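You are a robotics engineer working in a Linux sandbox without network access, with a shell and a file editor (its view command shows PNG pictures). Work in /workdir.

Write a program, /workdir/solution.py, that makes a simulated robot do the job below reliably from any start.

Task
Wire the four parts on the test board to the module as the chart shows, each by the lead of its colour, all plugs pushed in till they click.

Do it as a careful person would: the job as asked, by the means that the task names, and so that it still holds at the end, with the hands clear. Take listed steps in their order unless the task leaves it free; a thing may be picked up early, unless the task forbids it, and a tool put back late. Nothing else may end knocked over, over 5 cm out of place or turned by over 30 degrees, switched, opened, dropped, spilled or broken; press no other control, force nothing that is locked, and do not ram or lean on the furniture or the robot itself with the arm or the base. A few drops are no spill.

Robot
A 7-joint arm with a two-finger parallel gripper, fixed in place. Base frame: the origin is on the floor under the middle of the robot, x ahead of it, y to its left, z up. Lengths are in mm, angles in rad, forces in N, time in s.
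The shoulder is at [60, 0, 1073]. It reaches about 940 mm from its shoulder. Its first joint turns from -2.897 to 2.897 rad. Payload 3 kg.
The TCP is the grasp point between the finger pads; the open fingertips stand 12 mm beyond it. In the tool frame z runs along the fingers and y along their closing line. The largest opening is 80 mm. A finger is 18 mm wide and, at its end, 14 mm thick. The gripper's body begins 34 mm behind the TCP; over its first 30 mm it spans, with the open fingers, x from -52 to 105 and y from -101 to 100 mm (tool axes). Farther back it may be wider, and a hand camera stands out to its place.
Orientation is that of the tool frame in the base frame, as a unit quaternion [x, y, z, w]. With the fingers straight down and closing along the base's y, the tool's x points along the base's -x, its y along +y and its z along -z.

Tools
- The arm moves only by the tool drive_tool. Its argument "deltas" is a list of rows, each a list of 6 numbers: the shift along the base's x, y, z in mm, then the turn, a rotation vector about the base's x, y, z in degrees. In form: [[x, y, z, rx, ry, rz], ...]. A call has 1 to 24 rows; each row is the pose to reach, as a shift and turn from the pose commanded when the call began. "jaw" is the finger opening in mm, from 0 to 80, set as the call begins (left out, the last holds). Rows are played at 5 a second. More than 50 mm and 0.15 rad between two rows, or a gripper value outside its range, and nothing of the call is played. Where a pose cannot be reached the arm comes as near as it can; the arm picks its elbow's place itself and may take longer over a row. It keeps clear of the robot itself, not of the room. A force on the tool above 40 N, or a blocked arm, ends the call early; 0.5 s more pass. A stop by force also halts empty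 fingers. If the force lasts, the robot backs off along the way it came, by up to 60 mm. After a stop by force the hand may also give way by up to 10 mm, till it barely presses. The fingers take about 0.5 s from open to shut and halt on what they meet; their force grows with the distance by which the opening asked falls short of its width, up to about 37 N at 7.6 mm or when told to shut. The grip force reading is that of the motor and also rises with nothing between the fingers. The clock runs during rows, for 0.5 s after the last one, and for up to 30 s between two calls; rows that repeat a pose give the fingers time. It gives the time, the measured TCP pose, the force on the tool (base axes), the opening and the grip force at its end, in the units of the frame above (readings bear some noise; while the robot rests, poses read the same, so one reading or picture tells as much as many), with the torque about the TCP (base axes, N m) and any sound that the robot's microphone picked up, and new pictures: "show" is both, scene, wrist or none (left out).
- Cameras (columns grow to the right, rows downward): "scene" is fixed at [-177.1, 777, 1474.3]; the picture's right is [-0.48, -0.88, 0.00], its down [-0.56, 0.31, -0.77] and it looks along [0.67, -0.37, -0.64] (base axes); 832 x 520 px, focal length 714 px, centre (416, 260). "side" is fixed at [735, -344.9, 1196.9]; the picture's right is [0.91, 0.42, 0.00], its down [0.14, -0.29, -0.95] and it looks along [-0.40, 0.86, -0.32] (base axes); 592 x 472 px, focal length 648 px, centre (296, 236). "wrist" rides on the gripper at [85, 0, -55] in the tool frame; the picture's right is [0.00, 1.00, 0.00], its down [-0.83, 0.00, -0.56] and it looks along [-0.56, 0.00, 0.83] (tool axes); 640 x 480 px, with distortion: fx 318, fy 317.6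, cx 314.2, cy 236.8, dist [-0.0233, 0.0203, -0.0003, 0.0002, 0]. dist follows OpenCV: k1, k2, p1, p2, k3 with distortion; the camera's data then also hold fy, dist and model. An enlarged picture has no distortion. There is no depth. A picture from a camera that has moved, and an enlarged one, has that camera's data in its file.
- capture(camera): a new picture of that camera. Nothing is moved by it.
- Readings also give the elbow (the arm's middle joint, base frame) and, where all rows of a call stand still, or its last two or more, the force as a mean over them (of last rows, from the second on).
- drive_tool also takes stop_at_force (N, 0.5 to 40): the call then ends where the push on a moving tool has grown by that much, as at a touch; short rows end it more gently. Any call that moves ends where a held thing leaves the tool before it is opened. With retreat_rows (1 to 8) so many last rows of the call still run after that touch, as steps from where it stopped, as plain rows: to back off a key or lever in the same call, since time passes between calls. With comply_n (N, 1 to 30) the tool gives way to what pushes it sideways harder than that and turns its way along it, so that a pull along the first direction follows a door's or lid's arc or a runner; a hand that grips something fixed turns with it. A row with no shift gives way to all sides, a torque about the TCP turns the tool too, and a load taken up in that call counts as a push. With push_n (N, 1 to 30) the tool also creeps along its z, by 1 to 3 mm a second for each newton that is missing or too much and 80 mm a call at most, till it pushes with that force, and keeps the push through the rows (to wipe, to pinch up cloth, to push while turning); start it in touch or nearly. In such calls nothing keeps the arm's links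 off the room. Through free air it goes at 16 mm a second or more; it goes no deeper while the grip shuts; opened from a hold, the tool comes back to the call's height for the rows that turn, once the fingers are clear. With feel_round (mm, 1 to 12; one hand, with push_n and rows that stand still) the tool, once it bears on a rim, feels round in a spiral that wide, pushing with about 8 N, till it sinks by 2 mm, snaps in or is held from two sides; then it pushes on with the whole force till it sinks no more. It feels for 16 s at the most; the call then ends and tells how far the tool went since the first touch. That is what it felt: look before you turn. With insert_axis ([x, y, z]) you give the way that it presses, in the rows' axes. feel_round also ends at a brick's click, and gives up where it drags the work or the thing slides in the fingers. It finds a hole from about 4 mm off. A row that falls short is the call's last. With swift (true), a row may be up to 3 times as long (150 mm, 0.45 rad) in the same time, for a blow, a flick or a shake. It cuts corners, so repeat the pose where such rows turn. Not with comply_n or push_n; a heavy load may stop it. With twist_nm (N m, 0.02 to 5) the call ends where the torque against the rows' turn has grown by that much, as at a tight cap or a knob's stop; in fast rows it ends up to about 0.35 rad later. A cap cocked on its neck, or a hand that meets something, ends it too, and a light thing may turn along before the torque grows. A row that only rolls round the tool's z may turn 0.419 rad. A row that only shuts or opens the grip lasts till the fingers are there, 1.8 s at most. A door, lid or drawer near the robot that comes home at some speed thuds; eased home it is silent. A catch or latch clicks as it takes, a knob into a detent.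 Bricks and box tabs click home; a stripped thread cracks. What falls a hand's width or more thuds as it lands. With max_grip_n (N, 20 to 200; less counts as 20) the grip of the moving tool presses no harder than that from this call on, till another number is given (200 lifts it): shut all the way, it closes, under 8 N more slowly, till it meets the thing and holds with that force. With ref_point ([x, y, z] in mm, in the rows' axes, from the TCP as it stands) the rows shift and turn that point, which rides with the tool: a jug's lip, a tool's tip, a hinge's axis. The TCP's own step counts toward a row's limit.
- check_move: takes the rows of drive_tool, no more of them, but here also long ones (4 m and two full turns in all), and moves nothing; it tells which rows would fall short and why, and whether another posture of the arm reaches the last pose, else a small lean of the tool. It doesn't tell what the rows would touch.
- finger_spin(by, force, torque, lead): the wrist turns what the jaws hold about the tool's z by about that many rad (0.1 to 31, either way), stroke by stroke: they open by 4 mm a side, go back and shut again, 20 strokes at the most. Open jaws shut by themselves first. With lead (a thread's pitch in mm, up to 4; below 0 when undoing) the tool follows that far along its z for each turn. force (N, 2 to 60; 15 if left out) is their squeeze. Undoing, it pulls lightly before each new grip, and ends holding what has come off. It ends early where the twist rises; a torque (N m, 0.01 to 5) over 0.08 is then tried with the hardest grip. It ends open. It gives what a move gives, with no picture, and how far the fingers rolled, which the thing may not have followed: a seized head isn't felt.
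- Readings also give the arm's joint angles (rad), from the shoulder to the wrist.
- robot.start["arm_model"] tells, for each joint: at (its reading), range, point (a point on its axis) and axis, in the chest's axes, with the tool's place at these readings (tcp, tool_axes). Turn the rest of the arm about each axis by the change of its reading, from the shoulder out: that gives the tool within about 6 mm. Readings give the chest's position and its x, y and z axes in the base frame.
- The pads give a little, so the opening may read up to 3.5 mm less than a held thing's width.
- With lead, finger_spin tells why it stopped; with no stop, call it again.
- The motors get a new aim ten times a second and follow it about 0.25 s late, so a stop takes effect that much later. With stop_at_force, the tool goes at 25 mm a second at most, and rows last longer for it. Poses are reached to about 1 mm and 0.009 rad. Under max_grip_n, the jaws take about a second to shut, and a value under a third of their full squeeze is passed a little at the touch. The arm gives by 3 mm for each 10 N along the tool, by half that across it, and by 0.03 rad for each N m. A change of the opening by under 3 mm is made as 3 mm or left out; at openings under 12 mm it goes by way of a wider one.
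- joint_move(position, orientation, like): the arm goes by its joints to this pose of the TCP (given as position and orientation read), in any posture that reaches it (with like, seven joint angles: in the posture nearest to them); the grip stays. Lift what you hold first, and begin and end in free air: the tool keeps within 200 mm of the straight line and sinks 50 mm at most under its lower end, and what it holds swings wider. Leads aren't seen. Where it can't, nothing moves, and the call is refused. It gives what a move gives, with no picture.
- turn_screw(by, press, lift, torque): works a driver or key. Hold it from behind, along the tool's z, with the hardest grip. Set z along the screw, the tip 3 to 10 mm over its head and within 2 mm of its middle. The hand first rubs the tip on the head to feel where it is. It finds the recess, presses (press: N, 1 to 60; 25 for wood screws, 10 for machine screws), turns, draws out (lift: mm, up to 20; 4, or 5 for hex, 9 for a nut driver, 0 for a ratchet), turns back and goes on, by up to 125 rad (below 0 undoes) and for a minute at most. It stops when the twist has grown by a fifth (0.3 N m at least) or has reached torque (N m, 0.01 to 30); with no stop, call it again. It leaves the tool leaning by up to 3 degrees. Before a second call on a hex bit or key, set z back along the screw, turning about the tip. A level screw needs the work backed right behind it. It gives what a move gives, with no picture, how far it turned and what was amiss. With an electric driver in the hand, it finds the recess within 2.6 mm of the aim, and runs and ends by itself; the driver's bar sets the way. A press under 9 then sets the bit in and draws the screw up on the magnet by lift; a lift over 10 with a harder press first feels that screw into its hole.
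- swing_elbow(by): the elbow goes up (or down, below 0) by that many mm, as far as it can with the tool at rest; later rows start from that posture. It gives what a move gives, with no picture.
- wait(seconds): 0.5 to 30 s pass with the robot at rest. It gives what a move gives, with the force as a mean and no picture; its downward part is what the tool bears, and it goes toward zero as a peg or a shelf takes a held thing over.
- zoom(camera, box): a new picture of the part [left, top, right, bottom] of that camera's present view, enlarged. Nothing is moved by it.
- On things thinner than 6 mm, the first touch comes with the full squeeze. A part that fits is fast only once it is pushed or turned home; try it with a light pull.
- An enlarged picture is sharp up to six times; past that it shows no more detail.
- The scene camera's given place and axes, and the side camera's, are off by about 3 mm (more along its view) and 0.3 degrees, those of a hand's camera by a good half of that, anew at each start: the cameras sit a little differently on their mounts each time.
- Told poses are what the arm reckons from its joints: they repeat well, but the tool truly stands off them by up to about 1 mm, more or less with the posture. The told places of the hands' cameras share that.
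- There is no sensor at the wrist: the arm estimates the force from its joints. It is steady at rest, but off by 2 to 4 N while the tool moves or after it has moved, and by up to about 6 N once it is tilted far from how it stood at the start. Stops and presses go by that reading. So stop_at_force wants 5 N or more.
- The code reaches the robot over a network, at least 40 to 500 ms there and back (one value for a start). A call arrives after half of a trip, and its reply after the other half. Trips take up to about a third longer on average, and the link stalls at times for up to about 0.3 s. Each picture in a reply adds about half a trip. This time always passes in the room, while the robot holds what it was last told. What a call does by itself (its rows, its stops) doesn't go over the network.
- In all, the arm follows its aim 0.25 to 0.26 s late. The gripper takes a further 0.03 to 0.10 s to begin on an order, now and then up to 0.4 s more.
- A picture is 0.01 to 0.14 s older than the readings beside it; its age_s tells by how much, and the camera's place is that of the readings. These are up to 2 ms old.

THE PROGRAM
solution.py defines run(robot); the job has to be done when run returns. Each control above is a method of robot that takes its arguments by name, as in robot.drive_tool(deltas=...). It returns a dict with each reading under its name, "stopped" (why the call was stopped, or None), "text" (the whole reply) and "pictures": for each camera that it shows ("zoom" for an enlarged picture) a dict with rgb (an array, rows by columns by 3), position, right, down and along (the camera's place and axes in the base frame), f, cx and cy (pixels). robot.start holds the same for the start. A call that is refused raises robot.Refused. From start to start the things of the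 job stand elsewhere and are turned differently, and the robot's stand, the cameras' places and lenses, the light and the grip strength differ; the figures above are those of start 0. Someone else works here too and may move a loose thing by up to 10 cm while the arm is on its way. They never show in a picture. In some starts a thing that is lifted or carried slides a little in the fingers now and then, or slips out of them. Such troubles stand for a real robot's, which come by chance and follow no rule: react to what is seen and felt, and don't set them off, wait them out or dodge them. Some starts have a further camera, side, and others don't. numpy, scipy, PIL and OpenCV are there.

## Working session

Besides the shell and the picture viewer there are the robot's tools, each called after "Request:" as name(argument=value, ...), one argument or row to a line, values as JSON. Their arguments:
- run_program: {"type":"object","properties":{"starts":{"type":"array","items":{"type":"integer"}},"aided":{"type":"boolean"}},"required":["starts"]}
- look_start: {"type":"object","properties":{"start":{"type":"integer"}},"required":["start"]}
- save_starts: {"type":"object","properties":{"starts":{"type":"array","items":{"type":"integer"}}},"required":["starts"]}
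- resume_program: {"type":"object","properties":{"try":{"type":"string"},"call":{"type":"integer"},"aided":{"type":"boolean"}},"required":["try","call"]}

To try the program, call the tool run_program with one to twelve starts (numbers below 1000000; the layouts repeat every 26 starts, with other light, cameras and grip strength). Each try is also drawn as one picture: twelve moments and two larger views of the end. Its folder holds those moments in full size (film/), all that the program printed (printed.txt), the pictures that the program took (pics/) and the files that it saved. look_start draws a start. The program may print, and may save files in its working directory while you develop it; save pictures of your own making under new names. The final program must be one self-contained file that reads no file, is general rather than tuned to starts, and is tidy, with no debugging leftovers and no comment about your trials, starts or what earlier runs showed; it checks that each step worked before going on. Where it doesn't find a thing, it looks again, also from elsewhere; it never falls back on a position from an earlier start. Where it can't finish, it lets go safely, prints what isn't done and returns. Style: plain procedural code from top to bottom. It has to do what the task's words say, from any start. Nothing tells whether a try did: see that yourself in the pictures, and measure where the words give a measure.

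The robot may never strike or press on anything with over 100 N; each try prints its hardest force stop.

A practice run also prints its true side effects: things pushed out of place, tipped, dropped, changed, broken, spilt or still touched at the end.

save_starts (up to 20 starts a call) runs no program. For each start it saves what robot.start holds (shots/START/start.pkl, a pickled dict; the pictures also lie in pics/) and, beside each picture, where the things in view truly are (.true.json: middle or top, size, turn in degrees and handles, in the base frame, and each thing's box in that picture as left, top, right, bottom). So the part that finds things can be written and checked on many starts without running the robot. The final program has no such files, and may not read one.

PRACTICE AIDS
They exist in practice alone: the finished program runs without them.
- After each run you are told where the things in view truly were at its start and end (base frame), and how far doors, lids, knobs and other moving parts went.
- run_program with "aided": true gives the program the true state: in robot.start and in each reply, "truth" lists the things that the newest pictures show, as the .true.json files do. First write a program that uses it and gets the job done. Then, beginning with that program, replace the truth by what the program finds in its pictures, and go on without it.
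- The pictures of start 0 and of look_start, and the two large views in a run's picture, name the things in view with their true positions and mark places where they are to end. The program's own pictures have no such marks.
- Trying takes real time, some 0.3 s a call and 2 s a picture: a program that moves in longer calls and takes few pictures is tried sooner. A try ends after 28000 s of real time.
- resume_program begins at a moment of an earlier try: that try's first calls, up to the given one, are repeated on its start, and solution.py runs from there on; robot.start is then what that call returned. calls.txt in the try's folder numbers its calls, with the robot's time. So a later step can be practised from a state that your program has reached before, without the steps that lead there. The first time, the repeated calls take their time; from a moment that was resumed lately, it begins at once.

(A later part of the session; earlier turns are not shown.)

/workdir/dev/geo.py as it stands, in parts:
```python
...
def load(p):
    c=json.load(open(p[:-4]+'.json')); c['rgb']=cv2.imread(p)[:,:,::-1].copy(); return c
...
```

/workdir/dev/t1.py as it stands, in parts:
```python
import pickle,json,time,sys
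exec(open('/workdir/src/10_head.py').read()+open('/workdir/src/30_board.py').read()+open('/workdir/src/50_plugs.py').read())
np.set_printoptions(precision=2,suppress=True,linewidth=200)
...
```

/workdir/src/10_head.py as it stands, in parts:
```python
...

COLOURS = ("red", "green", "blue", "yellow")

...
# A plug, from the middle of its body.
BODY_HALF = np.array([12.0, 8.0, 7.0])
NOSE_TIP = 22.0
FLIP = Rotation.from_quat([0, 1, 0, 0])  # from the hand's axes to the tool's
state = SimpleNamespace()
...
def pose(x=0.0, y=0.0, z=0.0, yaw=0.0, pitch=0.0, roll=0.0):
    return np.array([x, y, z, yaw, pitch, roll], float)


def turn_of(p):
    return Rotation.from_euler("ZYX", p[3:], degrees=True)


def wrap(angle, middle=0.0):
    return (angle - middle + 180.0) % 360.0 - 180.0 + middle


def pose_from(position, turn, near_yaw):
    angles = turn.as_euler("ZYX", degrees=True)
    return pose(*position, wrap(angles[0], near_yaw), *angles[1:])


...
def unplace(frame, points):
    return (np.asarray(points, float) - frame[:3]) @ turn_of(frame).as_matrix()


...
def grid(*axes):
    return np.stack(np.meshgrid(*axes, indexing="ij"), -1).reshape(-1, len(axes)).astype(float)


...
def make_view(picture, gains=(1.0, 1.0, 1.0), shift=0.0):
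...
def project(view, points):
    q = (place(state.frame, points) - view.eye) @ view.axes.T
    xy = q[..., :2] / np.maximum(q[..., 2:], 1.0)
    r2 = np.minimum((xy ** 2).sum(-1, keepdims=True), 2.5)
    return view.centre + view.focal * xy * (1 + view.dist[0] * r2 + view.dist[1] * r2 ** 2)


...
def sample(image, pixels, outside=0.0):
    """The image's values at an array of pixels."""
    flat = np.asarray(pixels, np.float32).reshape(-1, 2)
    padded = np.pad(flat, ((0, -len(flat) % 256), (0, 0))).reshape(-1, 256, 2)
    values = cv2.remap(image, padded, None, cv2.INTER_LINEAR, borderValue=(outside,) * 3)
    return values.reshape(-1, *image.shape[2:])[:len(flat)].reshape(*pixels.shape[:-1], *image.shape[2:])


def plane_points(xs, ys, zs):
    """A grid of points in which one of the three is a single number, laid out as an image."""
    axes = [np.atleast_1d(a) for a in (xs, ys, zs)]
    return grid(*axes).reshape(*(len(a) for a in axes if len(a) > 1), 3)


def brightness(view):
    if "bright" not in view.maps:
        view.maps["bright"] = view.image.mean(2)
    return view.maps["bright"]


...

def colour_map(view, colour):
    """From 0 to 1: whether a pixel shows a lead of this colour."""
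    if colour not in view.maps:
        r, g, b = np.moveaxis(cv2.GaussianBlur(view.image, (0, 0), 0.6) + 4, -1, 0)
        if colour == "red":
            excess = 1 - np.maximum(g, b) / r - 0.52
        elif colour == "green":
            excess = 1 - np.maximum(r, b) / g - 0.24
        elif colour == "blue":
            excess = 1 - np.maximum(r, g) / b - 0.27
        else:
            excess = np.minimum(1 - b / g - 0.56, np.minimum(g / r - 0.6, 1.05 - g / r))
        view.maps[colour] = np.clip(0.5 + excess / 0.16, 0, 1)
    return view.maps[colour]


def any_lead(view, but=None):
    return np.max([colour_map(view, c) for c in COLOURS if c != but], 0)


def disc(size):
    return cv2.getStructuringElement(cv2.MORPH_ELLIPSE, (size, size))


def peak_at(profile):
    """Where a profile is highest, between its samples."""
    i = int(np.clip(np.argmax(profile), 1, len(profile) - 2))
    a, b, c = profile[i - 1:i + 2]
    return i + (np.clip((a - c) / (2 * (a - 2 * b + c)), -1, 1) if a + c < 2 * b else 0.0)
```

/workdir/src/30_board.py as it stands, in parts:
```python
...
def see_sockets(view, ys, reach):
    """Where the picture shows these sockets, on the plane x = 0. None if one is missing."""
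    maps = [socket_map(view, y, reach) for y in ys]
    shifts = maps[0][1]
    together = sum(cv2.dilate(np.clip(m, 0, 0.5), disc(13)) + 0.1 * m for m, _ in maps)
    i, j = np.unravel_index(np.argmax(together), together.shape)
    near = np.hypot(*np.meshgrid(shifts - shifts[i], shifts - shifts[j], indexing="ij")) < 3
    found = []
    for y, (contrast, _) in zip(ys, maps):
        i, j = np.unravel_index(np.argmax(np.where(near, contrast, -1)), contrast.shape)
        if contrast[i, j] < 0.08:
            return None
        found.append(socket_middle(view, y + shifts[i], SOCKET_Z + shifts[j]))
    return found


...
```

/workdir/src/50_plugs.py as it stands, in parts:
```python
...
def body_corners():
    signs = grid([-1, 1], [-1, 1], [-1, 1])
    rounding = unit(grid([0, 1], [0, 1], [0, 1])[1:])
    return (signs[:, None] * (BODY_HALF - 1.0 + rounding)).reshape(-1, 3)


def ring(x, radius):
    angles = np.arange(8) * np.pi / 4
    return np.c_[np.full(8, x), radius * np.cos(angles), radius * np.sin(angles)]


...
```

```bash
cd /workdir; python3 - <<'E'
import re
s=open('src/10_head.py').read()
a=s.index("def colour_map");b=s.index("def any_lead")
s=s[:a]+'''def colour_map(view, colour):
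    """From 0 to 1: whether a pixel shows a lead of this colour."""
    if colour not in view.maps:
        hsv = cv2.cvtColor(cv2.GaussianBlur(view.image, (0, 0), 0.7) + 3, cv2.COLOR_RGB2HSV)
        for name, (hue, spread) in HUES.items():
            in_hue = 0.5 + (spread - np.abs(wrap(hsv[..., 0] - hue))) / 5
            in_saturation = 0.5 + (hsv[..., 1] - 0.33) / 0.14
            view.maps[name] = np.clip(np.minimum(in_hue, in_saturation), 0, 1)
    return view.maps[colour]


'''+s[b:]
s=s.replace('COLOURS = ("red", "green", "blue", "yellow")','HUES = {"red": (0, 15), "green": (132, 38), "blue": (222, 24), "yellow": (52, 11.5)}  # middle, spread\nCOLOURS = tuple(HUES)')
s=s.replace("BODY_HALF = np.array([12.0, 8.0, 7.0])","BODY_HALF = np.array([13.0, 8.0, 7.0])")
open('src/10_head.py','w').write(s)
s=open('src/50_plugs.py').read()
s=s.replace("(BODY_HALF - 1.0 + rounding)","(BODY_HALF + 1.2 * (rounding - 1))")
s=re.sub(r"NOSE = .*","NOSE = np.vstack([grid([13, NOSE_TIP - 2], [-5.5, 5.5], [-3.2, 3.2]), grid([NOSE_TIP], [-4.7, 4.7], [-2.4, 2.4])])",s)
s=re.sub(r"SLEEVE = .*","SLEEVE = np.vstack([ring(-13, 5.0), ring(-22, 3.8), ring(-32, 3.8)])",s)
open('src/50_plugs.py','w').write(s)
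s=open('src/30_board.py').read()
s=s.replace("disc(13)) + 0.1 * m","disc(41)) + 0.1 * m").replace('indexing="ij")) < 3','indexing="ij")) < 8')
open('src/30_board.py','w').write(s)
E
cat > dev/t4.py <<'E'
import pickle,json,time,sys
exec(open('/workdir/src/10_head.py').read())
sys.path.insert(0,'dev');from geo import load
np.set_printoptions(precision=2,suppress=True,linewidth=200)
def hand(r):
    return pose_from(np.array(r['position']),Rotation.from_quat(r['orientation'])*FLIP.inv(),0)
def nominal(pic):
    p=dict(pic);p.update(position=[-85,0,55],right=[0,1,0],down=[.8272,0,.5619],along=[.5619,0,-.8272]);return make_view(p)
state.frame=pose()
def meas(v,gap,t=8):
    out=[]
    a=np.arange(-4,4,.05)
    for s in (1,-1):
        for zz in ((-8,-3),(0,5)):
            P=plane_points(-9,s*(gap/2+t+a),np.linspace(*zz,12))
            pr=cv2.GaussianBlur(sample(brightness(v),project(v,P)).mean(1)[None],(0,0),4)[0]
            out.append(t+a[0]+.05*peak_at(np.gradient(pr)))
    for s in (1,-1):
        P=plane_points(-9,s*(gap/2+np.linspace(2,5.5,12)),-9.5+a)
        pr=cv2.GaussianBlur(sample(brightness(v),project(v,P)).mean(0)[None],(0,0),4)[0]
        out.append(-9.5+a[0]+.05*peak_at(-np.gradient(pr)))
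    return np.array(out)
M=[]
for s in range(26):
    d=pickle.load(open(f'shots/{s}/start.pkl','rb'));m=meas(nominal(d['pictures']['wrist']),d['finger_gap']);M.append(m)
    if s in(0,4,13,16,19,20,22):print(s,m)
print('median',np.median(M,0),'mean',np.mean(M,0),'std',np.std(M,0))
for f,g in (('runs/003_start0/pics/023_wrist.png',80),('runs/003_start0/pics/025_wrist.png',15.8),('runs/003_start0/pics/032_wrist.png',39.8)): print(g,meas(nominal(load(f)),g))
d=pickle.load(open('shots/19/start.pkl','rb'));c=d['pictures']['wrist'];h=hand(d);print(unplace(h,c['position']),[turn_of(h).inv().apply(c[k]) for k in ('right','down','along')])
im=load('runs/003_start0/pics/032_wrist.png')['rgb'][305:425,180:450,::-1];cv2.imwrite('view/a.png',cv2.resize(im,None,fx=3,fy=3,interpolation=cv2.INTER_CUBIC))
E
python3 dev/t4.py;  python3 dev/t1.py | cut -c1-170
```

```text
0 [ 8.59  8.65  8.15  8.18 -9.09 -9.1 ]
4 [  9.65   9.69   8.94   8.95 -11.55 -11.37]
13 [ 8.77  8.83  8.87  8.93 -7.85 -7.77]
16 [  7.34   7.39   9.99  10.03 -11.23 -10.96]
19 [  9.74   9.77   8.05   8.01 -11.22 -11.07]
20 [11.   11.08  8.07  8.06 -8.92 -8.92]
22 [  8.83   8.88   7.44   7.43 -10.11 -10.15]
median [ 9.27  9.34  9.51  9.56 -9.3  -9.32] mean [ 9.34  9.4   9.52  9.55 -9.44 -9.37] std [1.11 1.11 1.19 1.19 1.27 1.26]
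80 [  8.59   8.63   8.17   8.14 -10.88  -9.04]
15.8 [ 9.24  9.24  8.89  8.87 -8.89 -8.96]
39.8 [  8.99   9.     8.6    8.59  -8.9  -13.22]
[-85.01  -0.28  55.03] [array([-0.,  1.,  0.]), array([ 0.83, -0.  ,  0.56]), array([ 0.56,  0.  , -0.83])]
4 frame [551.16 480.41 738.22  45.03] miss 0.18 scene [  4.55 -10.79   1.78   0.96] 0.84 over [-1.72  5.11  1.78 -1.04] 0.75 gains [0.99 0.99 1.03] t 1.6
    red  (-2 -1 -0 s1.00) (-2 1 -1 s1.00) fit [-0.    0.39 -1.23 -0.19  0.65  0.09] 1.00 side 0.47 r90 t 0.1 0.2
    green  (-0 -2 -0 s1.00) (-1 -2 -0 s1.00) fit [-0.09  0.37 -2.29  0.23 -1.86  0.56] 0.87 side 0.44 r91 t 0.1 0.2
    blue  (-3 -0 2 s1.00) (-1 -3 2 s1.00) fit [-0.34  0.15 -2.09 -0.01 -0.06  0.77] 1.00 side 0.45 r90 t 0.1 0.1
    yellow  (-3 -1 -5 s1.00) (-2 1 -3 s1.00) fit [-0.02  0.17 -1.66  0.16  0.73  0.46] 0.99 side 0.46 r90 t 0.1 0.1
13 frame [586.72 515.93 740.94  45.02] miss 0.14 scene [ 0.96 -6.52 -0.94 -0.23] 0.92 over [-1.04 -4.51 -0.94 -0.63] 0.75 gains [0.98 0.99 1.04] t 1.3
    red  (-1 -1 -5 s1.00) (-1 -2 3 s1.00) fit [ 1.08 -0.58  1.56 -0.56  0.97 -0.47] 0.99 side 0.49 r99 t 0.1 0.2
    green  (1 -2 1 s1.00) (-2 -0 1 s1.00) fit [ 0.95  0.77  0.86 -0.14  0.42  0.34] 0.98 side 0.46 r90 t 0.1 0.2
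    blue  (-1 -1 1 s1.00) (-0 -2 1 s1.00) fit [ 0.09 -0.25  1.32  0.19  0.15  0.51] 0.99 side 0.46 r91 t 0.1 0.2
    yellow  (-2 -3 -1 s1.00) (-2 -2 -1 s1.00) fit [ 0.98 -0.48  1.05 -0.2   0.48  0.43] 1.00 side 0.47 r90 t 0.1 0.2
16 frame [622.88 480.2  736.59  45.08] miss 0.30 scene [-0.77  0.48  3.41  0.2 ] 0.75 over [-2.78  4.47  3.41 -0.6 ] 0.70 gains [0.98 1.   1.01] t 1.5
    red  (-1 -1 1 s1.00) (-0 -1 1 s1.00) fit [ 2.14 -1.95 -3.57 -0.02  0.11  0.42] 1.00 side 0.48 r90 t 0.1 0.2
    green  (2 -3 -0 s1.00) (2 -2 -0 s1.00) fit [ 1.75 -0.98 -3.43 -0.08  0.84 -0.43] 0.96 side 0.47 r99 t 0.1 0.2
    blue  (0 -4 5 s1.00) (-1 -2 5 s1.00) fit [ 2.13 -1.33 -3.68  0.15  0.54  0.19] 1.00 side 0.48 r89 t 0.1 0.2
    yellow  (-2 -2 -7 s1.00) (-2 -1 0 s1.00) fit [ 0.51 -2.32 -3.08 -0.13  0.52 -0.54] 0.99 side 0.49 r89 t 0.1 0.2
19 frame [515.06 586.72 737.63  45.01] miss 0.29 scene [ 2.99 18.62  2.37 -0.16] 0.64 over [-5.05  6.65  2.37 -0.96] 0.69 gains [1.04 0.99 0.97] t 1.3
    red  (-4 3 -3 s1.00) (-3 3 -3 s1.00) fit [ 1.16  0.22 -1.9  -0.52  1.28  0.31] 0.99 side 0.46 r86 t 0.1 0.2
    green  (-3 -0 -1 s1.00) (-3 2 3 s1.00) fit [-0.31  2.07 -1.85  0.2   0.25  0.31] 1.00 side 0.45 r90 t 0.1 0.2
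    blue  (-2 -1 -1 s1.00) (-4 2 1 s1.00) fit [ 0.19  2.35 -2.19  0.57  0.18  0.39] 1.00 side 0.46 r90 t 0.1 0.2
    yellow  (-5 1 -4 s1.00) (-4 1 -4 s1.00) fit [ 0.52  0.08 -1.35 -0.38  1.38 -0.67] 1.00 side 0.48 r89 t 0.1 0.2
20 frame [583.64 445.93 740.57  45.11] miss 0.32 scene [10.19 -4.47 -0.57  0.11] 0.87 over [-1.83  3.51 -0.57 -0.69] 0.75 gains [0.91 1.   1.11] t 1.7
    red  (-4 1 2 s1.00) (-3 1 -6 s1.00) fit [-1.54  0.07  1.18 -0.26  1.21 -0.36] 1.00 side 0.41 r89 t 0.1 0.2
    green  (-1 1 -4 s1.00) (-1 1 -4 s1.00) fit [0.47 2.07 1.1  0.12 0.82 0.04] 0.96 side 0.45 r86 t 0.1 0.2
    blue  (-4 2 1 s1.00) (-2 -1 1 s1.00) fit [ 0.64  2.13  0.8   0.7  -0.84  0.77] 0.90 side 0.49 r101 t 0.1 0.2
    yellow  (-3 -0 -5 s1.00) (-3 0 3 s1.00) fit [-0.98 -0.58  1.04  0.22  1.34 -0.18] 1.00 side 0.49 r99 t 0.1 0.2
22 frame [551.79 553.24 737.81  45.03] miss 0.16 scene [ 6.34 -8.1   2.19 -0.35] 0.68 over [-1.59  3.95  2.19 -0.75] 0.74 gains [0.97 0.99 1.04] t 1.5
    red  (-0 2 -3 s1.00) (-0 -1 4 s1.00) fit [ 1.9   0.67 -2.38  0.52 -0.25  1.15] 1.00 side 0.50 r101 t 0.1 0.2
    green  (3 -2 1 s1.00) (0 -0 1 s1.00) fit [ 1.92  1.11 -2.48  0.25  1.02 -0.22] 0.95 side 0.46 r89 t 0.1 0.2
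    blue  (1 -2 -1 s1.00) (1 -2 -1 s1.00) fit [ 2.51  0.36 -2.84  0.54 -0.81  0.88] 0.95 side 0.47 r101 t 0.1 0.2
    yellow  (-0 -1 0 s1.00) (0 -1 0 s1.00) fit [ 1.13  1.35 -2.21 -0.53  0.66  0.22] 1.00 side 0.49 r100 t 0.1 0.2
```

View /workdir/view/a.png

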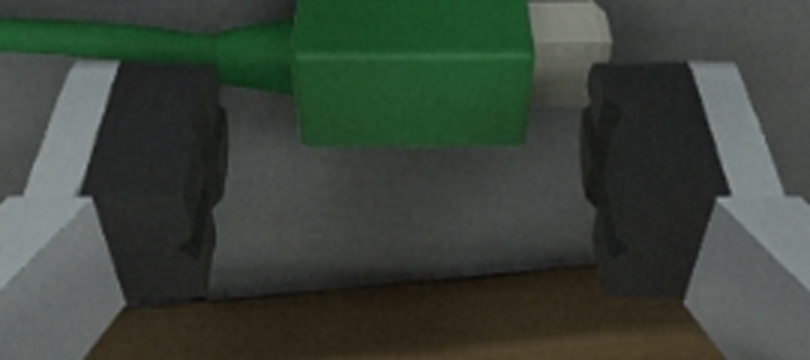

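```bash
cd /workdir && ls -la . src dev && cat src/10_head.py
```

```text
.:
total 48
drwxr-xr-x  9 agent agent 4096 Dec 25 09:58 .
drwxr-xr-x 22 root  root  4096 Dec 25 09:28 ..
drwxr-xr-x  2 agent agent 4096 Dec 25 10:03 dev
drwxr-xr-x  2 agent agent 4096 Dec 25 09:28 pics
drwxr-xr-x 12 agent agent 4096 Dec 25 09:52 runs
drwxr-xr-x 28 agent agent 4096 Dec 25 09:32 shots
-rw-r--r--  1 agent agent 5683 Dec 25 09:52 solution.py
drwxr-xr-x  2 agent agent 4096 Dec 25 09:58 src
drwxr-xr-x  3 agent agent 4096 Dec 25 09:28 start0
drwxr-xr-x  2 agent agent 4096 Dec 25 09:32 view

dev:
total 64
drwxr-xr-x 2 agent agent 4096 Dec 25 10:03 .
drwxr-xr-x 9 agent agent 4096 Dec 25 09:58 ..
-rw-r--r-- 1 agent agent 2313 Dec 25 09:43 base.py
-rw-r--r-- 1 agent agent 1288 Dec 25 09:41 boards.json
-rw-r--r-- 1 agent agent 3273 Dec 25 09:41 coarse.py
-rw-r--r-- 1 agent agent  997 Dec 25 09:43 e1.py
-rw-r--r-- 1 agent agent 1273 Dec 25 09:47 e2.py
-rw-r--r-- 1 agent agent 1720 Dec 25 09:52 e3.py
-rw-r--r-- 1 agent agent 1081 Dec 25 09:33 geo.py
-rw-r--r-- 1 agent agent 1447 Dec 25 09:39 m1.py
-rw-r--r-- 1 agent agent  704 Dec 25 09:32 mont.py
-rw-r--r-- 1 agent agent 2048 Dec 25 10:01 t1.py
-rw-r--r-- 1 agent agent 2643 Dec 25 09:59 t2.py
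-rw-r--r-- 1 agent agent 1763 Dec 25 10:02 t3.py
-rw-r--r-- 1 agent agent 1819 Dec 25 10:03 t4.py
-rw-r--r-- 1 agent agent 1650 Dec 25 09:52 tab.py

src:
total 32
drwxr-xr-x 2 agent agent 4096 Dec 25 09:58 .
drwxr-xr-x 9 agent agent 4096 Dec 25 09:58 ..
-rw-r--r-- 1 agent agent 6229 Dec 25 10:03 10_head.py
-rw-r--r-- 1 agent agent 5459 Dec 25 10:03 30_board.py
-rw-r--r-- 1 agent agent 7578 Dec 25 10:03 50_plugs.py
"""Wire the four parts on the test board to the module, as the chart shows.

The program locates the board and its sockets and reads the chart. Then, plug by
plug, it looks, grips, measures how the plug sits in the fingers, and pushes it
home till it clicks. At the end it inspects every socket.

Poses are [x, y, z, yaw, pitch, roll] in mm and degrees. Once the board is found
they are given in its frame: x into the sockets, y to the left along them, z up
from the table top. The x of the hand and of a plug is the way the nose points.
"""
import itertools
from types import SimpleNamespace

import cv2
import numpy as np
from scipy.optimize import least_squares
from scipy.spatial.transform import Rotation

HUES = {"red": (0, 15), "green": (132, 38), "blue": (222, 24), "yellow": (52, 11.5)}  # middle, spread
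COLOURS = tuple(HUES)

# The board: sockets of the module (A to D) and of the parts, along y.
PORT_Y = (63.0, 21.0, -21.0, -63.0)
PART_Y = (255.0, 155.0, -155.0, -255.0)
SOCKET_Z = 42.0
SOCKET_HALF = (6.12, 3.49)
BOARD_FRONT, BOARD_HALF, BOARD_TOP = -42.0, 300.0, 15.0
BENCH_HEIGHT = 740.0  # where the search for the board begins

# A plug, from the middle of its body.
BODY_HALF = np.array([13.0, 8.0, 7.0])
NOSE_TIP = 22.0

FLIP = Rotation.from_quat([0, 1, 0, 0])  # from the hand's axes to the tool's

state = SimpleNamespace()


class Trouble(Exception):
    """A step did not work."""


# ---------------------------------------------------------------- geometry

def pose(x=0.0, y=0.0, z=0.0, yaw=0.0, pitch=0.0, roll=0.0):
    return np.array([x, y, z, yaw, pitch, roll], float)


def turn_of(p):
    return Rotation.from_euler("ZYX", p[3:], degrees=True)


def wrap(angle, middle=0.0):
    return (angle - middle + 180.0) % 360.0 - 180.0 + middle


def pose_from(position, turn, near_yaw):
    angles = turn.as_euler("ZYX", degrees=True)
    return pose(*position, wrap(angles[0], near_yaw), *angles[1:])


def place(frame, points):
    """Points given in a frame, as seen from outside it."""
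    return np.asarray(points, float) @ turn_of(frame).as_matrix().T + frame[:3]


def unplace(frame, points):
    return (np.asarray(points, float) - frame[:3]) @ turn_of(frame).as_matrix()


def compose(frame, p):
    return pose_from(place(frame, p[:3]), turn_of(frame) * turn_of(p), frame[3] + p[3])


def relative(frame, p):
    return pose_from(unplace(frame, p[:3]), turn_of(frame).inv() * turn_of(p), p[3] - frame[3])


def grid(*axes):
    return np.stack(np.meshgrid(*axes, indexing="ij"), -1).reshape(-1, len(axes)).astype(float)


def place_level(frames, points):
    """Points placed in each of many level frames [x, y, z, yaw]."""
    yaw = np.radians(frames[:, 3:4])
    x, y, z = points.T
    return frames[:, None, :3] + np.stack([np.cos(yaw) * x - np.sin(yaw) * y,
                                           np.sin(yaw) * x + np.cos(yaw) * y,
                                           z + 0 * yaw], -1)


def unit(v):
    return v / np.linalg.norm(v, axis=-1, keepdims=True)


# ---------------------------------------------------------------- cameras

def make_view(picture, gains=(1.0, 1.0, 1.0), shift=0.0):
    u, _, vt = np.linalg.svd(np.array([picture[k] for k in ("right", "down", "along")], float))
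    return SimpleNamespace(
        image=np.asarray(picture["rgb"], np.float32) * np.float32(gains),
        axes=u @ vt, eye=np.array(picture["position"], float) + shift,
        focal=np.array([picture["f"], picture.get("fy", picture["f"])], float),
        centre=np.array([picture["cx"], picture["cy"]], float) - 0.5,
        dist=np.array(picture.get("dist", np.zeros(5)), float), maps={})


def eye_of(view):
    return unplace(state.frame, view.eye)


def project(view, points):
    q = (place(state.frame, points) - view.eye) @ view.axes.T
    xy = q[..., :2] / np.maximum(q[..., 2:], 1.0)
    r2 = np.minimum((xy ** 2).sum(-1, keepdims=True), 2.5)
    return view.centre + view.focal * xy * (1 + view.dist[0] * r2 + view.dist[1] * r2 ** 2)


def in_picture(view, pixels, margin=2):
    size = np.array(view.image.shape[1::-1])
    return ((pixels >= margin) & (pixels < size - margin)).all(-1)


def sample(image, pixels, outside=0.0):
    """The image's values at an array of pixels."""
    flat = np.asarray(pixels, np.float32).reshape(-1, 2)
    padded = np.pad(flat, ((0, -len(flat) % 256), (0, 0))).reshape(-1, 256, 2)
    values = cv2.remap(image, padded, None, cv2.INTER_LINEAR, borderValue=(outside,) * 3)
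    return values.reshape(-1, *image.shape[2:])[:len(flat)].reshape(*pixels.shape[:-1], *image.shape[2:])


def plane_points(xs, ys, zs):
    """A grid of points in which one of the three is a single number, laid out as an image."""
    axes = [np.atleast_1d(a) for a in (xs, ys, zs)]
    return grid(*axes).reshape(*(len(a) for a in axes if len(a) > 1), 3)


def brightness(view):
    if "bright" not in view.maps:
        view.maps["bright"] = view.image.mean(2)
    return view.maps["bright"]


def colour_strength(image, colour):
    """How much of a lead's colour each pixel holds, in grey levels."""
    r, g, b = np.moveaxis(image, -1, 0)
    return {"red": r - (g + b) / 2, "green": g - (r + b) / 2,
            "blue": b - (r + g) / 2, "yellow": (r + g) / 2 - b}[colour]


def colour_map(view, colour):
    """From 0 to 1: whether a pixel shows a lead of this colour."""
    if colour not in view.maps:
        hsv = cv2.cvtColor(cv2.GaussianBlur(view.image, (0, 0), 0.7) + 3, cv2.COLOR_RGB2HSV)
        for name, (hue, spread) in HUES.items():
            in_hue = 0.5 + (spread - np.abs(wrap(hsv[..., 0] - hue))) / 5
            in_saturation = 0.5 + (hsv[..., 1] - 0.33) / 0.14
            view.maps[name] = np.clip(np.minimum(in_hue, in_saturation), 0, 1)
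    return view.maps[colour]


def any_lead(view, but=None):
    return np.max([colour_map(view, c) for c in COLOURS if c != but], 0)


def disc(size):
    return cv2.getStructuringElement(cv2.MORPH_ELLIPSE, (size, size))


def peak_at(profile):
    """Where a profile is highest, between its samples."""
    i = int(np.clip(np.argmax(profile), 1, len(profile) - 2))
    a, b, c = profile[i - 1:i + 2]
    return i + (np.clip((a - c) / (2 * (a - 2 * b + c)), -1, 1) if a + c < 2 * b else 0.0)
```

```bash
cd /workdir && cat src/30_board.py && cat src/50_plugs.py
```

```text
# ---------------------------------------------------------------- the board

def board_match(view, frames):
    """How well the board fits the picture in each level frame: wood, dark module, pale parts."""
    parts = np.array(PART_Y)
    groups = [
        np.vstack([grid([-36, -6], np.linspace(-290, 290, 16), [BOARD_TOP]),
                   grid([-21], [-205, -100, -60, -20, 20, 60, 100, 205], [BOARD_TOP])]),
        np.vstack([grid([-56], np.linspace(-290, 290, 12), [0]), grid([-30, 10], [-320, 320], [0]),
                   grid([-22], np.r_[parts - 15, parts + 15], [BOARD_TOP])]),
        np.vstack([grid([0], [-78, -42, 0, 42, 78], [25, 55]), grid([25], [-78, -42, 0, 42, 78], [69])]),
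        np.vstack([grid([12], parts, [58]), grid([-22], parts, [BOARD_TOP])])]
    if "wood" not in view.maps:
        logs = np.log(cv2.GaussianBlur(view.image, (0, 0), 1.2) + 6)
        r, g, b = np.moveaxis(logs, -1, 0)
        view.maps["wood"] = np.clip(np.min([(r - b) / 0.5, (r - g) / 0.15, (g - b) / 0.25], 0), 0, 1)
        view.maps["log"] = logs.mean(2)
    wood, plain, dark, pale = (project(view, place_level(frames, g)) for g in groups)
    woody = [sample(view.maps["wood"], p).mean(1) for p in (wood, plain, dark)]
    light = [sample(view.maps["log"], p, float(view.maps["log"].mean())).mean(1) for p in (dark, pale)]
    return np.clip(woody[0] - woody[1] - woody[2] / 2, 0, 1) * np.clip(light[1] - light[0], 0, 1.2)


def refine_board(view, frame):
    for step in (8.0, 4.0, 2.0):
        span = np.arange(-3, 4) * step
        frames = frame + grid(span, span, [0], span / 5)
        scores = board_match(view, frames)
        frame = frames[np.argmax(scores)]
    return frame, scores.max()


def search_board(view):
    """The best place for the board within reach, with its sockets towards the robot."""
    spots = grid(np.arange(-600, 950, 14), np.arange(-950, 950, 14), [BENCH_HEIGHT])
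    reach = np.hypot(spots[:, 0], spots[:, 1])
    spots = spots[(reach > 350) & (reach < 1000) & in_picture(view, project(view, spots))]
    if not len(spots):
        return None, 0.0
    bearing = np.degrees(np.arctan2(spots[:, 1], spots[:, 0]))
    best, best_score = None, -1.0
    for skew in range(-48, 49, 3):
        frames = np.c_[spots, bearing + skew]
        scores = board_match(view, frames)
        if scores.max() > best_score:
            best, best_score = frames[np.argmax(scores)], scores.max()
    return refine_board(view, best)


def socket_map(view, y, reach):
    """For shifts (y, z) of a socket, the contrast at the weakest side of its dark opening."""
    step = 0.2
    half_y, half_z = (round(h / step) for h in SOCKET_HALF)
    n = round(reach / step)
    ys, zs = (np.arange(-n - h - 4, n + h + 5) * step for h in (half_y, half_z))
    face = np.log(sample(brightness(view), project(view, plane_points(0, y + ys, SOCKET_Z + zs))) + 8)
    upright, level = cv2.blur(face, (2 * half_z - 5, 2)), cv2.blur(face, (2, 2 * half_y - 5))

    def shifted(image, dy, dz):
        return image[half_y + 4 + dy:, half_z + 4 + dz:][:2 * n + 1, :2 * n + 1]

    sides = [shifted(upright, s * (half_y + 1), 0) - shifted(upright, s * (half_y - 4), 0) for s in (1, -1)]
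    sides += [shifted(level, 0, s * (half_z + 1)) - shifted(level, 0, s * (half_z - 4)) for s in (1, -1)]
    return np.min(sides, 0), np.arange(-n, n + 1) * step


def socket_middle(view, y, z):
    """The middle of a socket's opening on the plane x = 0, from its four edges."""
    across = np.arange(-0.9, 0.91, 0.05)
    middle = np.array([0.0, y, z])
    for axis, other in ((1, 2), (2, 1)):
        edges = []
        for side in (1, -1):
            points = np.tile(middle, (len(across), 15, 1))
            points[..., axis] += side * (SOCKET_HALF[axis - 1] + across[:, None])
            points[..., other] += np.linspace(-0.7, 0.7, 15) * SOCKET_HALF[other - 1]
            profile = sample(brightness(view), project(view, points)).mean(1)
            slope = np.convolve(np.gradient(profile), np.hanning(7), "same")
            edges.append(across[0] + 0.05 * peak_at(slope))
        middle[axis] += (edges[0] - edges[1]) / 2
    return middle


def see_sockets(view, ys, reach):
    """Where the picture shows these sockets, on the plane x = 0. None if one is missing."""
    maps = [socket_map(view, y, reach) for y in ys]
    shifts = maps[0][1]
    together = sum(cv2.dilate(np.clip(m, 0, 0.5), disc(41)) + 0.1 * m for m, _ in maps)
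    i, j = np.unravel_index(np.argmax(together), together.shape)
    near = np.hypot(*np.meshgrid(shifts - shifts[i], shifts - shifts[j], indexing="ij")) < 8
    found = []
    for y, (contrast, _) in zip(ys, maps):
        i, j = np.unravel_index(np.argmax(np.where(near, contrast, -1)), contrast.shape)
        if contrast[i, j] < 0.08:
            return None
        found.append(socket_middle(view, y + shifts[i], SOCKET_Z + shifts[j]))
    return found


def fit_board(sightings):
    """The level frame that puts the sockets where they were seen, and the worst miss."""
    def misses(change):
        frame = pose(*change)
        out = [change / 300]
        for view, y, pixel in sightings:
            point = place(frame, [0, y, SOCKET_Z])
            out.append((project(view, point) - pixel) * np.linalg.norm(point - eye_of(view)) / view.focal)
        return np.concatenate(out)

    fit = least_squares(misses, np.zeros(4))
    return compose(state.frame, pose(*fit.x)), np.abs(fit.fun).max()


# ---------------------------------------------------------------- seeing plugs

def body_corners():
    signs = grid([-1, 1], [-1, 1], [-1, 1])
    rounding = unit(grid([0, 1], [0, 1], [0, 1])[1:])
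    return (signs[:, None] * (BODY_HALF + 1.2 * (rounding - 1))).reshape(-1, 3)


def ring(x, radius):
    angles = np.arange(8) * np.pi / 4
    return np.c_[np.full(8, x), radius * np.cos(angles), radius * np.sin(angles)]


BODY = body_corners()
NOSE = np.vstack([grid([13, NOSE_TIP - 2], [-5.5, 5.5], [-3.2, 3.2]), grid([NOSE_TIP], [-4.7, 4.7], [-2.4, 2.4])])
SLEEVE = np.vstack([ring(-13, 5.0), ring(-22, 3.8), ring(-32, 3.8)])


def hull_of(pixels):
    return cv2.convexHull(pixels.astype(np.float32), returnPoints=False).ravel()


def covered(pixels, cover):
    """Which of the pixels lie within the convex outline of the pixels in cover."""
    corners = cover[hull_of(cover)]
    edges = np.roll(corners, -1, 0) - corners
    offsets = pixels[:, None] - corners
    return (edges[:, 0] * offsets[..., 1] - edges[:, 1] * offsets[..., 0] >= 0).all(1)


def outline(view, plug, shape):
    """Points along the outline of a convex piece of a plug, and their outward normals in the picture."""
    pixels = project(view, place(plug, shape))
    hull = hull_of(pixels)
    points, normals = [np.zeros((0, 3))], [np.zeros((0, 2))]
    for i, j in zip(hull, np.roll(hull, -1)):
        count = int(np.linalg.norm(shape[j] - shape[i]) / 1.2)
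        if count >= 3:
            points.append(np.linspace(shape[i], shape[j], count + 2)[1:-1])
            normals.append(np.tile(unit(pixels[j] - pixels[i])[::-1] * [1, -1], (count, 1)))
    return np.vstack(points), np.vstack(normals)


def plug_edges(view, colour, plug, reach, hidden=None):
    """Pair a plug's expected outline with the edges that the picture shows within reach (mm) of it."""
    scale = view.focal[0] / np.linalg.norm(plug[:3] - eye_of(view))
    body, nose, sleeve = (project(view, place(plug, s)) for s in (BODY, NOSE, SLEEVE))
    steps = np.arange(-round(2 * reach * scale) - 6, round(2 * reach * scale) + 7) / 2
    pieces = []
    for shape in (BODY, NOSE):
        points, normals = outline(view, plug, shape)
        pixels = project(view, place(plug, points))
        keep = in_picture(view, pixels, 6)
        if hidden is not None:
            keep &= ~hidden(points)
        if shape is BODY:
            keep &= ~covered(pixels, sleeve)
            if unplace(plug, eye_of(view))[0] > NOSE_TIP:
                keep &= ~covered(pixels, nose)
        else:
            keep &= ~covered(pixels, body) & (points[:, 0] > BODY_HALF[0] + 1)
        points, normals, pixels = points[keep], normals[keep], pixels[keep]
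        if not len(points):
            continue
        along = np.array([-0.3, 0, 0.3])[:, None, None, None] * scale * (normals[:, None, ::-1] * [1, -1])
        scan = pixels[:, None] + steps[:, None] * normals[:, None] + along
        rgb = sample(view.image, scan).mean(0)
        own = sample(colour_map(view, colour), scan).mean(0)
        if shape is BODY:
            signal = colour_strength(rgb, colour)
            edge = np.roll(own, 5, 1) - np.roll(own, -5, 1) > 0.5
        else:
            signal = rgb.mean(-1)
            inner, outer = np.roll(signal, 4, 1), np.roll(signal, -4, 1)
            edge = (inner > 1.1 * outer + 2) & (np.roll(own, 4, 1) < 0.3)
        slope = -cv2.Sobel(signal, cv2.CV_32F, 1, 0, ksize=1)
        slope = cv2.GaussianBlur(slope, (7, 1), 1.2)
        edge &= (slope >= np.roll(slope, 1, 1)) & (slope > np.roll(slope, -1, 1)) & (slope > 0)
        edge[:, :5] = edge[:, -5:] = False
        merit = np.where(edge, slope / (1 + (steps / (reach * scale)) ** 2), 0)
        offsets = np.array([steps[k - 1] + peak_at(s[k - 1:k + 2]) / 2 if k else np.nan
                            for s, k in zip(slope, merit.argmax(1))])
        pieces.append((points, normals / scale, pixels + offsets[:, None] * normals))
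    return pieces


def fit_plug(views, colour, start, slack, frame=None, hidden=None):
    """Fit a plug's pose to its outline in the views, and give the share of the outline that agrees.

    The pose is sought in frame, and is drawn towards start by less the larger the slack is.
    """
    frame = pose() if frame is None else frame
    found = start.copy()
    for reach in (4.0, 3.0, 2.0, 1.2, 0.8):
        pairs = [(view, *piece) for view in views
                 for piece in plug_edges(view, colour, compose(frame, found), reach, hidden)]
        if not pairs:
            return found, 0.0

        def misses(p):
            return np.concatenate([((project(view, place(frame, place(p, points))) - seen) * normals).sum(1)
                                   for view, points, normals, seen in pairs])

        for _ in range(3):
            miss = misses(found)
            seen = np.isfinite(miss)
            slopes = np.array([misses(found + 0.01 * e) - miss for e in np.eye(6)]).T[seen] / 0.01
            weighted = slopes.T / (1 + (miss[seen] / (0.2 * reach)) ** 2) ** 2 / (0.4 * reach) ** 2
            found -= np.linalg.solve(weighted @ slopes + np.diag(slack ** -2.0),
                                     weighted @ miss[seen] + (found - start) / slack ** 2)
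    return found, float(np.mean(np.abs(np.nan_to_num(misses(found), nan=9)) < 0.3))


def rest_height(points):
    """The height of what a plug would lie on at these points: the board or the table."""
    on_board = (points[..., 0] > BOARD_FRONT) & (np.abs(points[..., 1]) < BOARD_HALF)
    return np.where(on_board, BOARD_TOP, 0.0)


def along_sight(view, point, z):
    """The point at height z that the view shows at the same pixel."""
    eye = eye_of(view)
    return eye + (point - eye) * (z - eye[2]) / (point[2] - eye[2])


def plug_blobs(view, colour, area):
    """Patches of a lead's colour that are too thick for its cord, as points at a lying plug's height."""
    xs, ys = np.arange(*area[:2], 1.0), np.arange(*area[2:], 1.0)
    pixels = project(view, plane_points(xs, ys, BODY_HALF[2]))
    own = np.uint8(sample(colour_map(view, colour), pixels) > 0.5)
    others = np.uint8(sample(any_lead(view, but=colour), pixels) > 0.3)
    own |= cv2.morphologyEx(own, cv2.MORPH_CLOSE, disc(9)) & cv2.dilate(others, disc(3))
    count, _, stats, middles = cv2.connectedComponentsWithStats(cv2.morphologyEx(own, cv2.MORPH_OPEN, disc(11)))
    return [np.array([xs[0] + middles[k, 1], ys[0] + middles[k, 0], BODY_HALF[2]])
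            for k in range(1, count) if 110 < stats[k, cv2.CC_STAT_AREA] < 2500]


def rough_plug(view, colour, point):
    """The level pose near a point that looks most like a plug, and how much so (0 to 1)."""
    span = np.arange(-8, 9, 2.0)
    frames = np.r_[point, 0] + grid(span, span, [0], np.arange(-180, 180, 7.5))
    own, others = colour_map(view, colour), any_lead(view, but=colour)

    def share(image, *points):
        return sample(image, project(view, place_level(frames, grid(*points)))).mean(1)

    body = share(np.maximum(own, 0.7 * others), [-9, -3, 3, 9], [-5.5, 0, 5.5], [-3, 3])
    sleeve = share(np.maximum(own, 0.5 * others), [-15, -18, -21, -24], [0], [0])
    beside = (share(own, [-8, 0, 8], [-14, 14], [0]) + share(own, [-20], [-10, 10], [0])) / 2
    nose = share(own, [18, 21], [-3, 3], [2])
    pale = share(brightness(view), [17, 20], [-2, 2], [3]) / (share(brightness(view), [17, 26], [-13, 13], [0]) + 1)
    scores = 0.5 * body + 0.3 * sleeve - 0.3 * beside - 0.3 * nose + 0.2 * np.clip((pale - 1) / 0.35, 0, 1)
    return pose(*frames[np.argmax(scores)]), float(scores.max())
```

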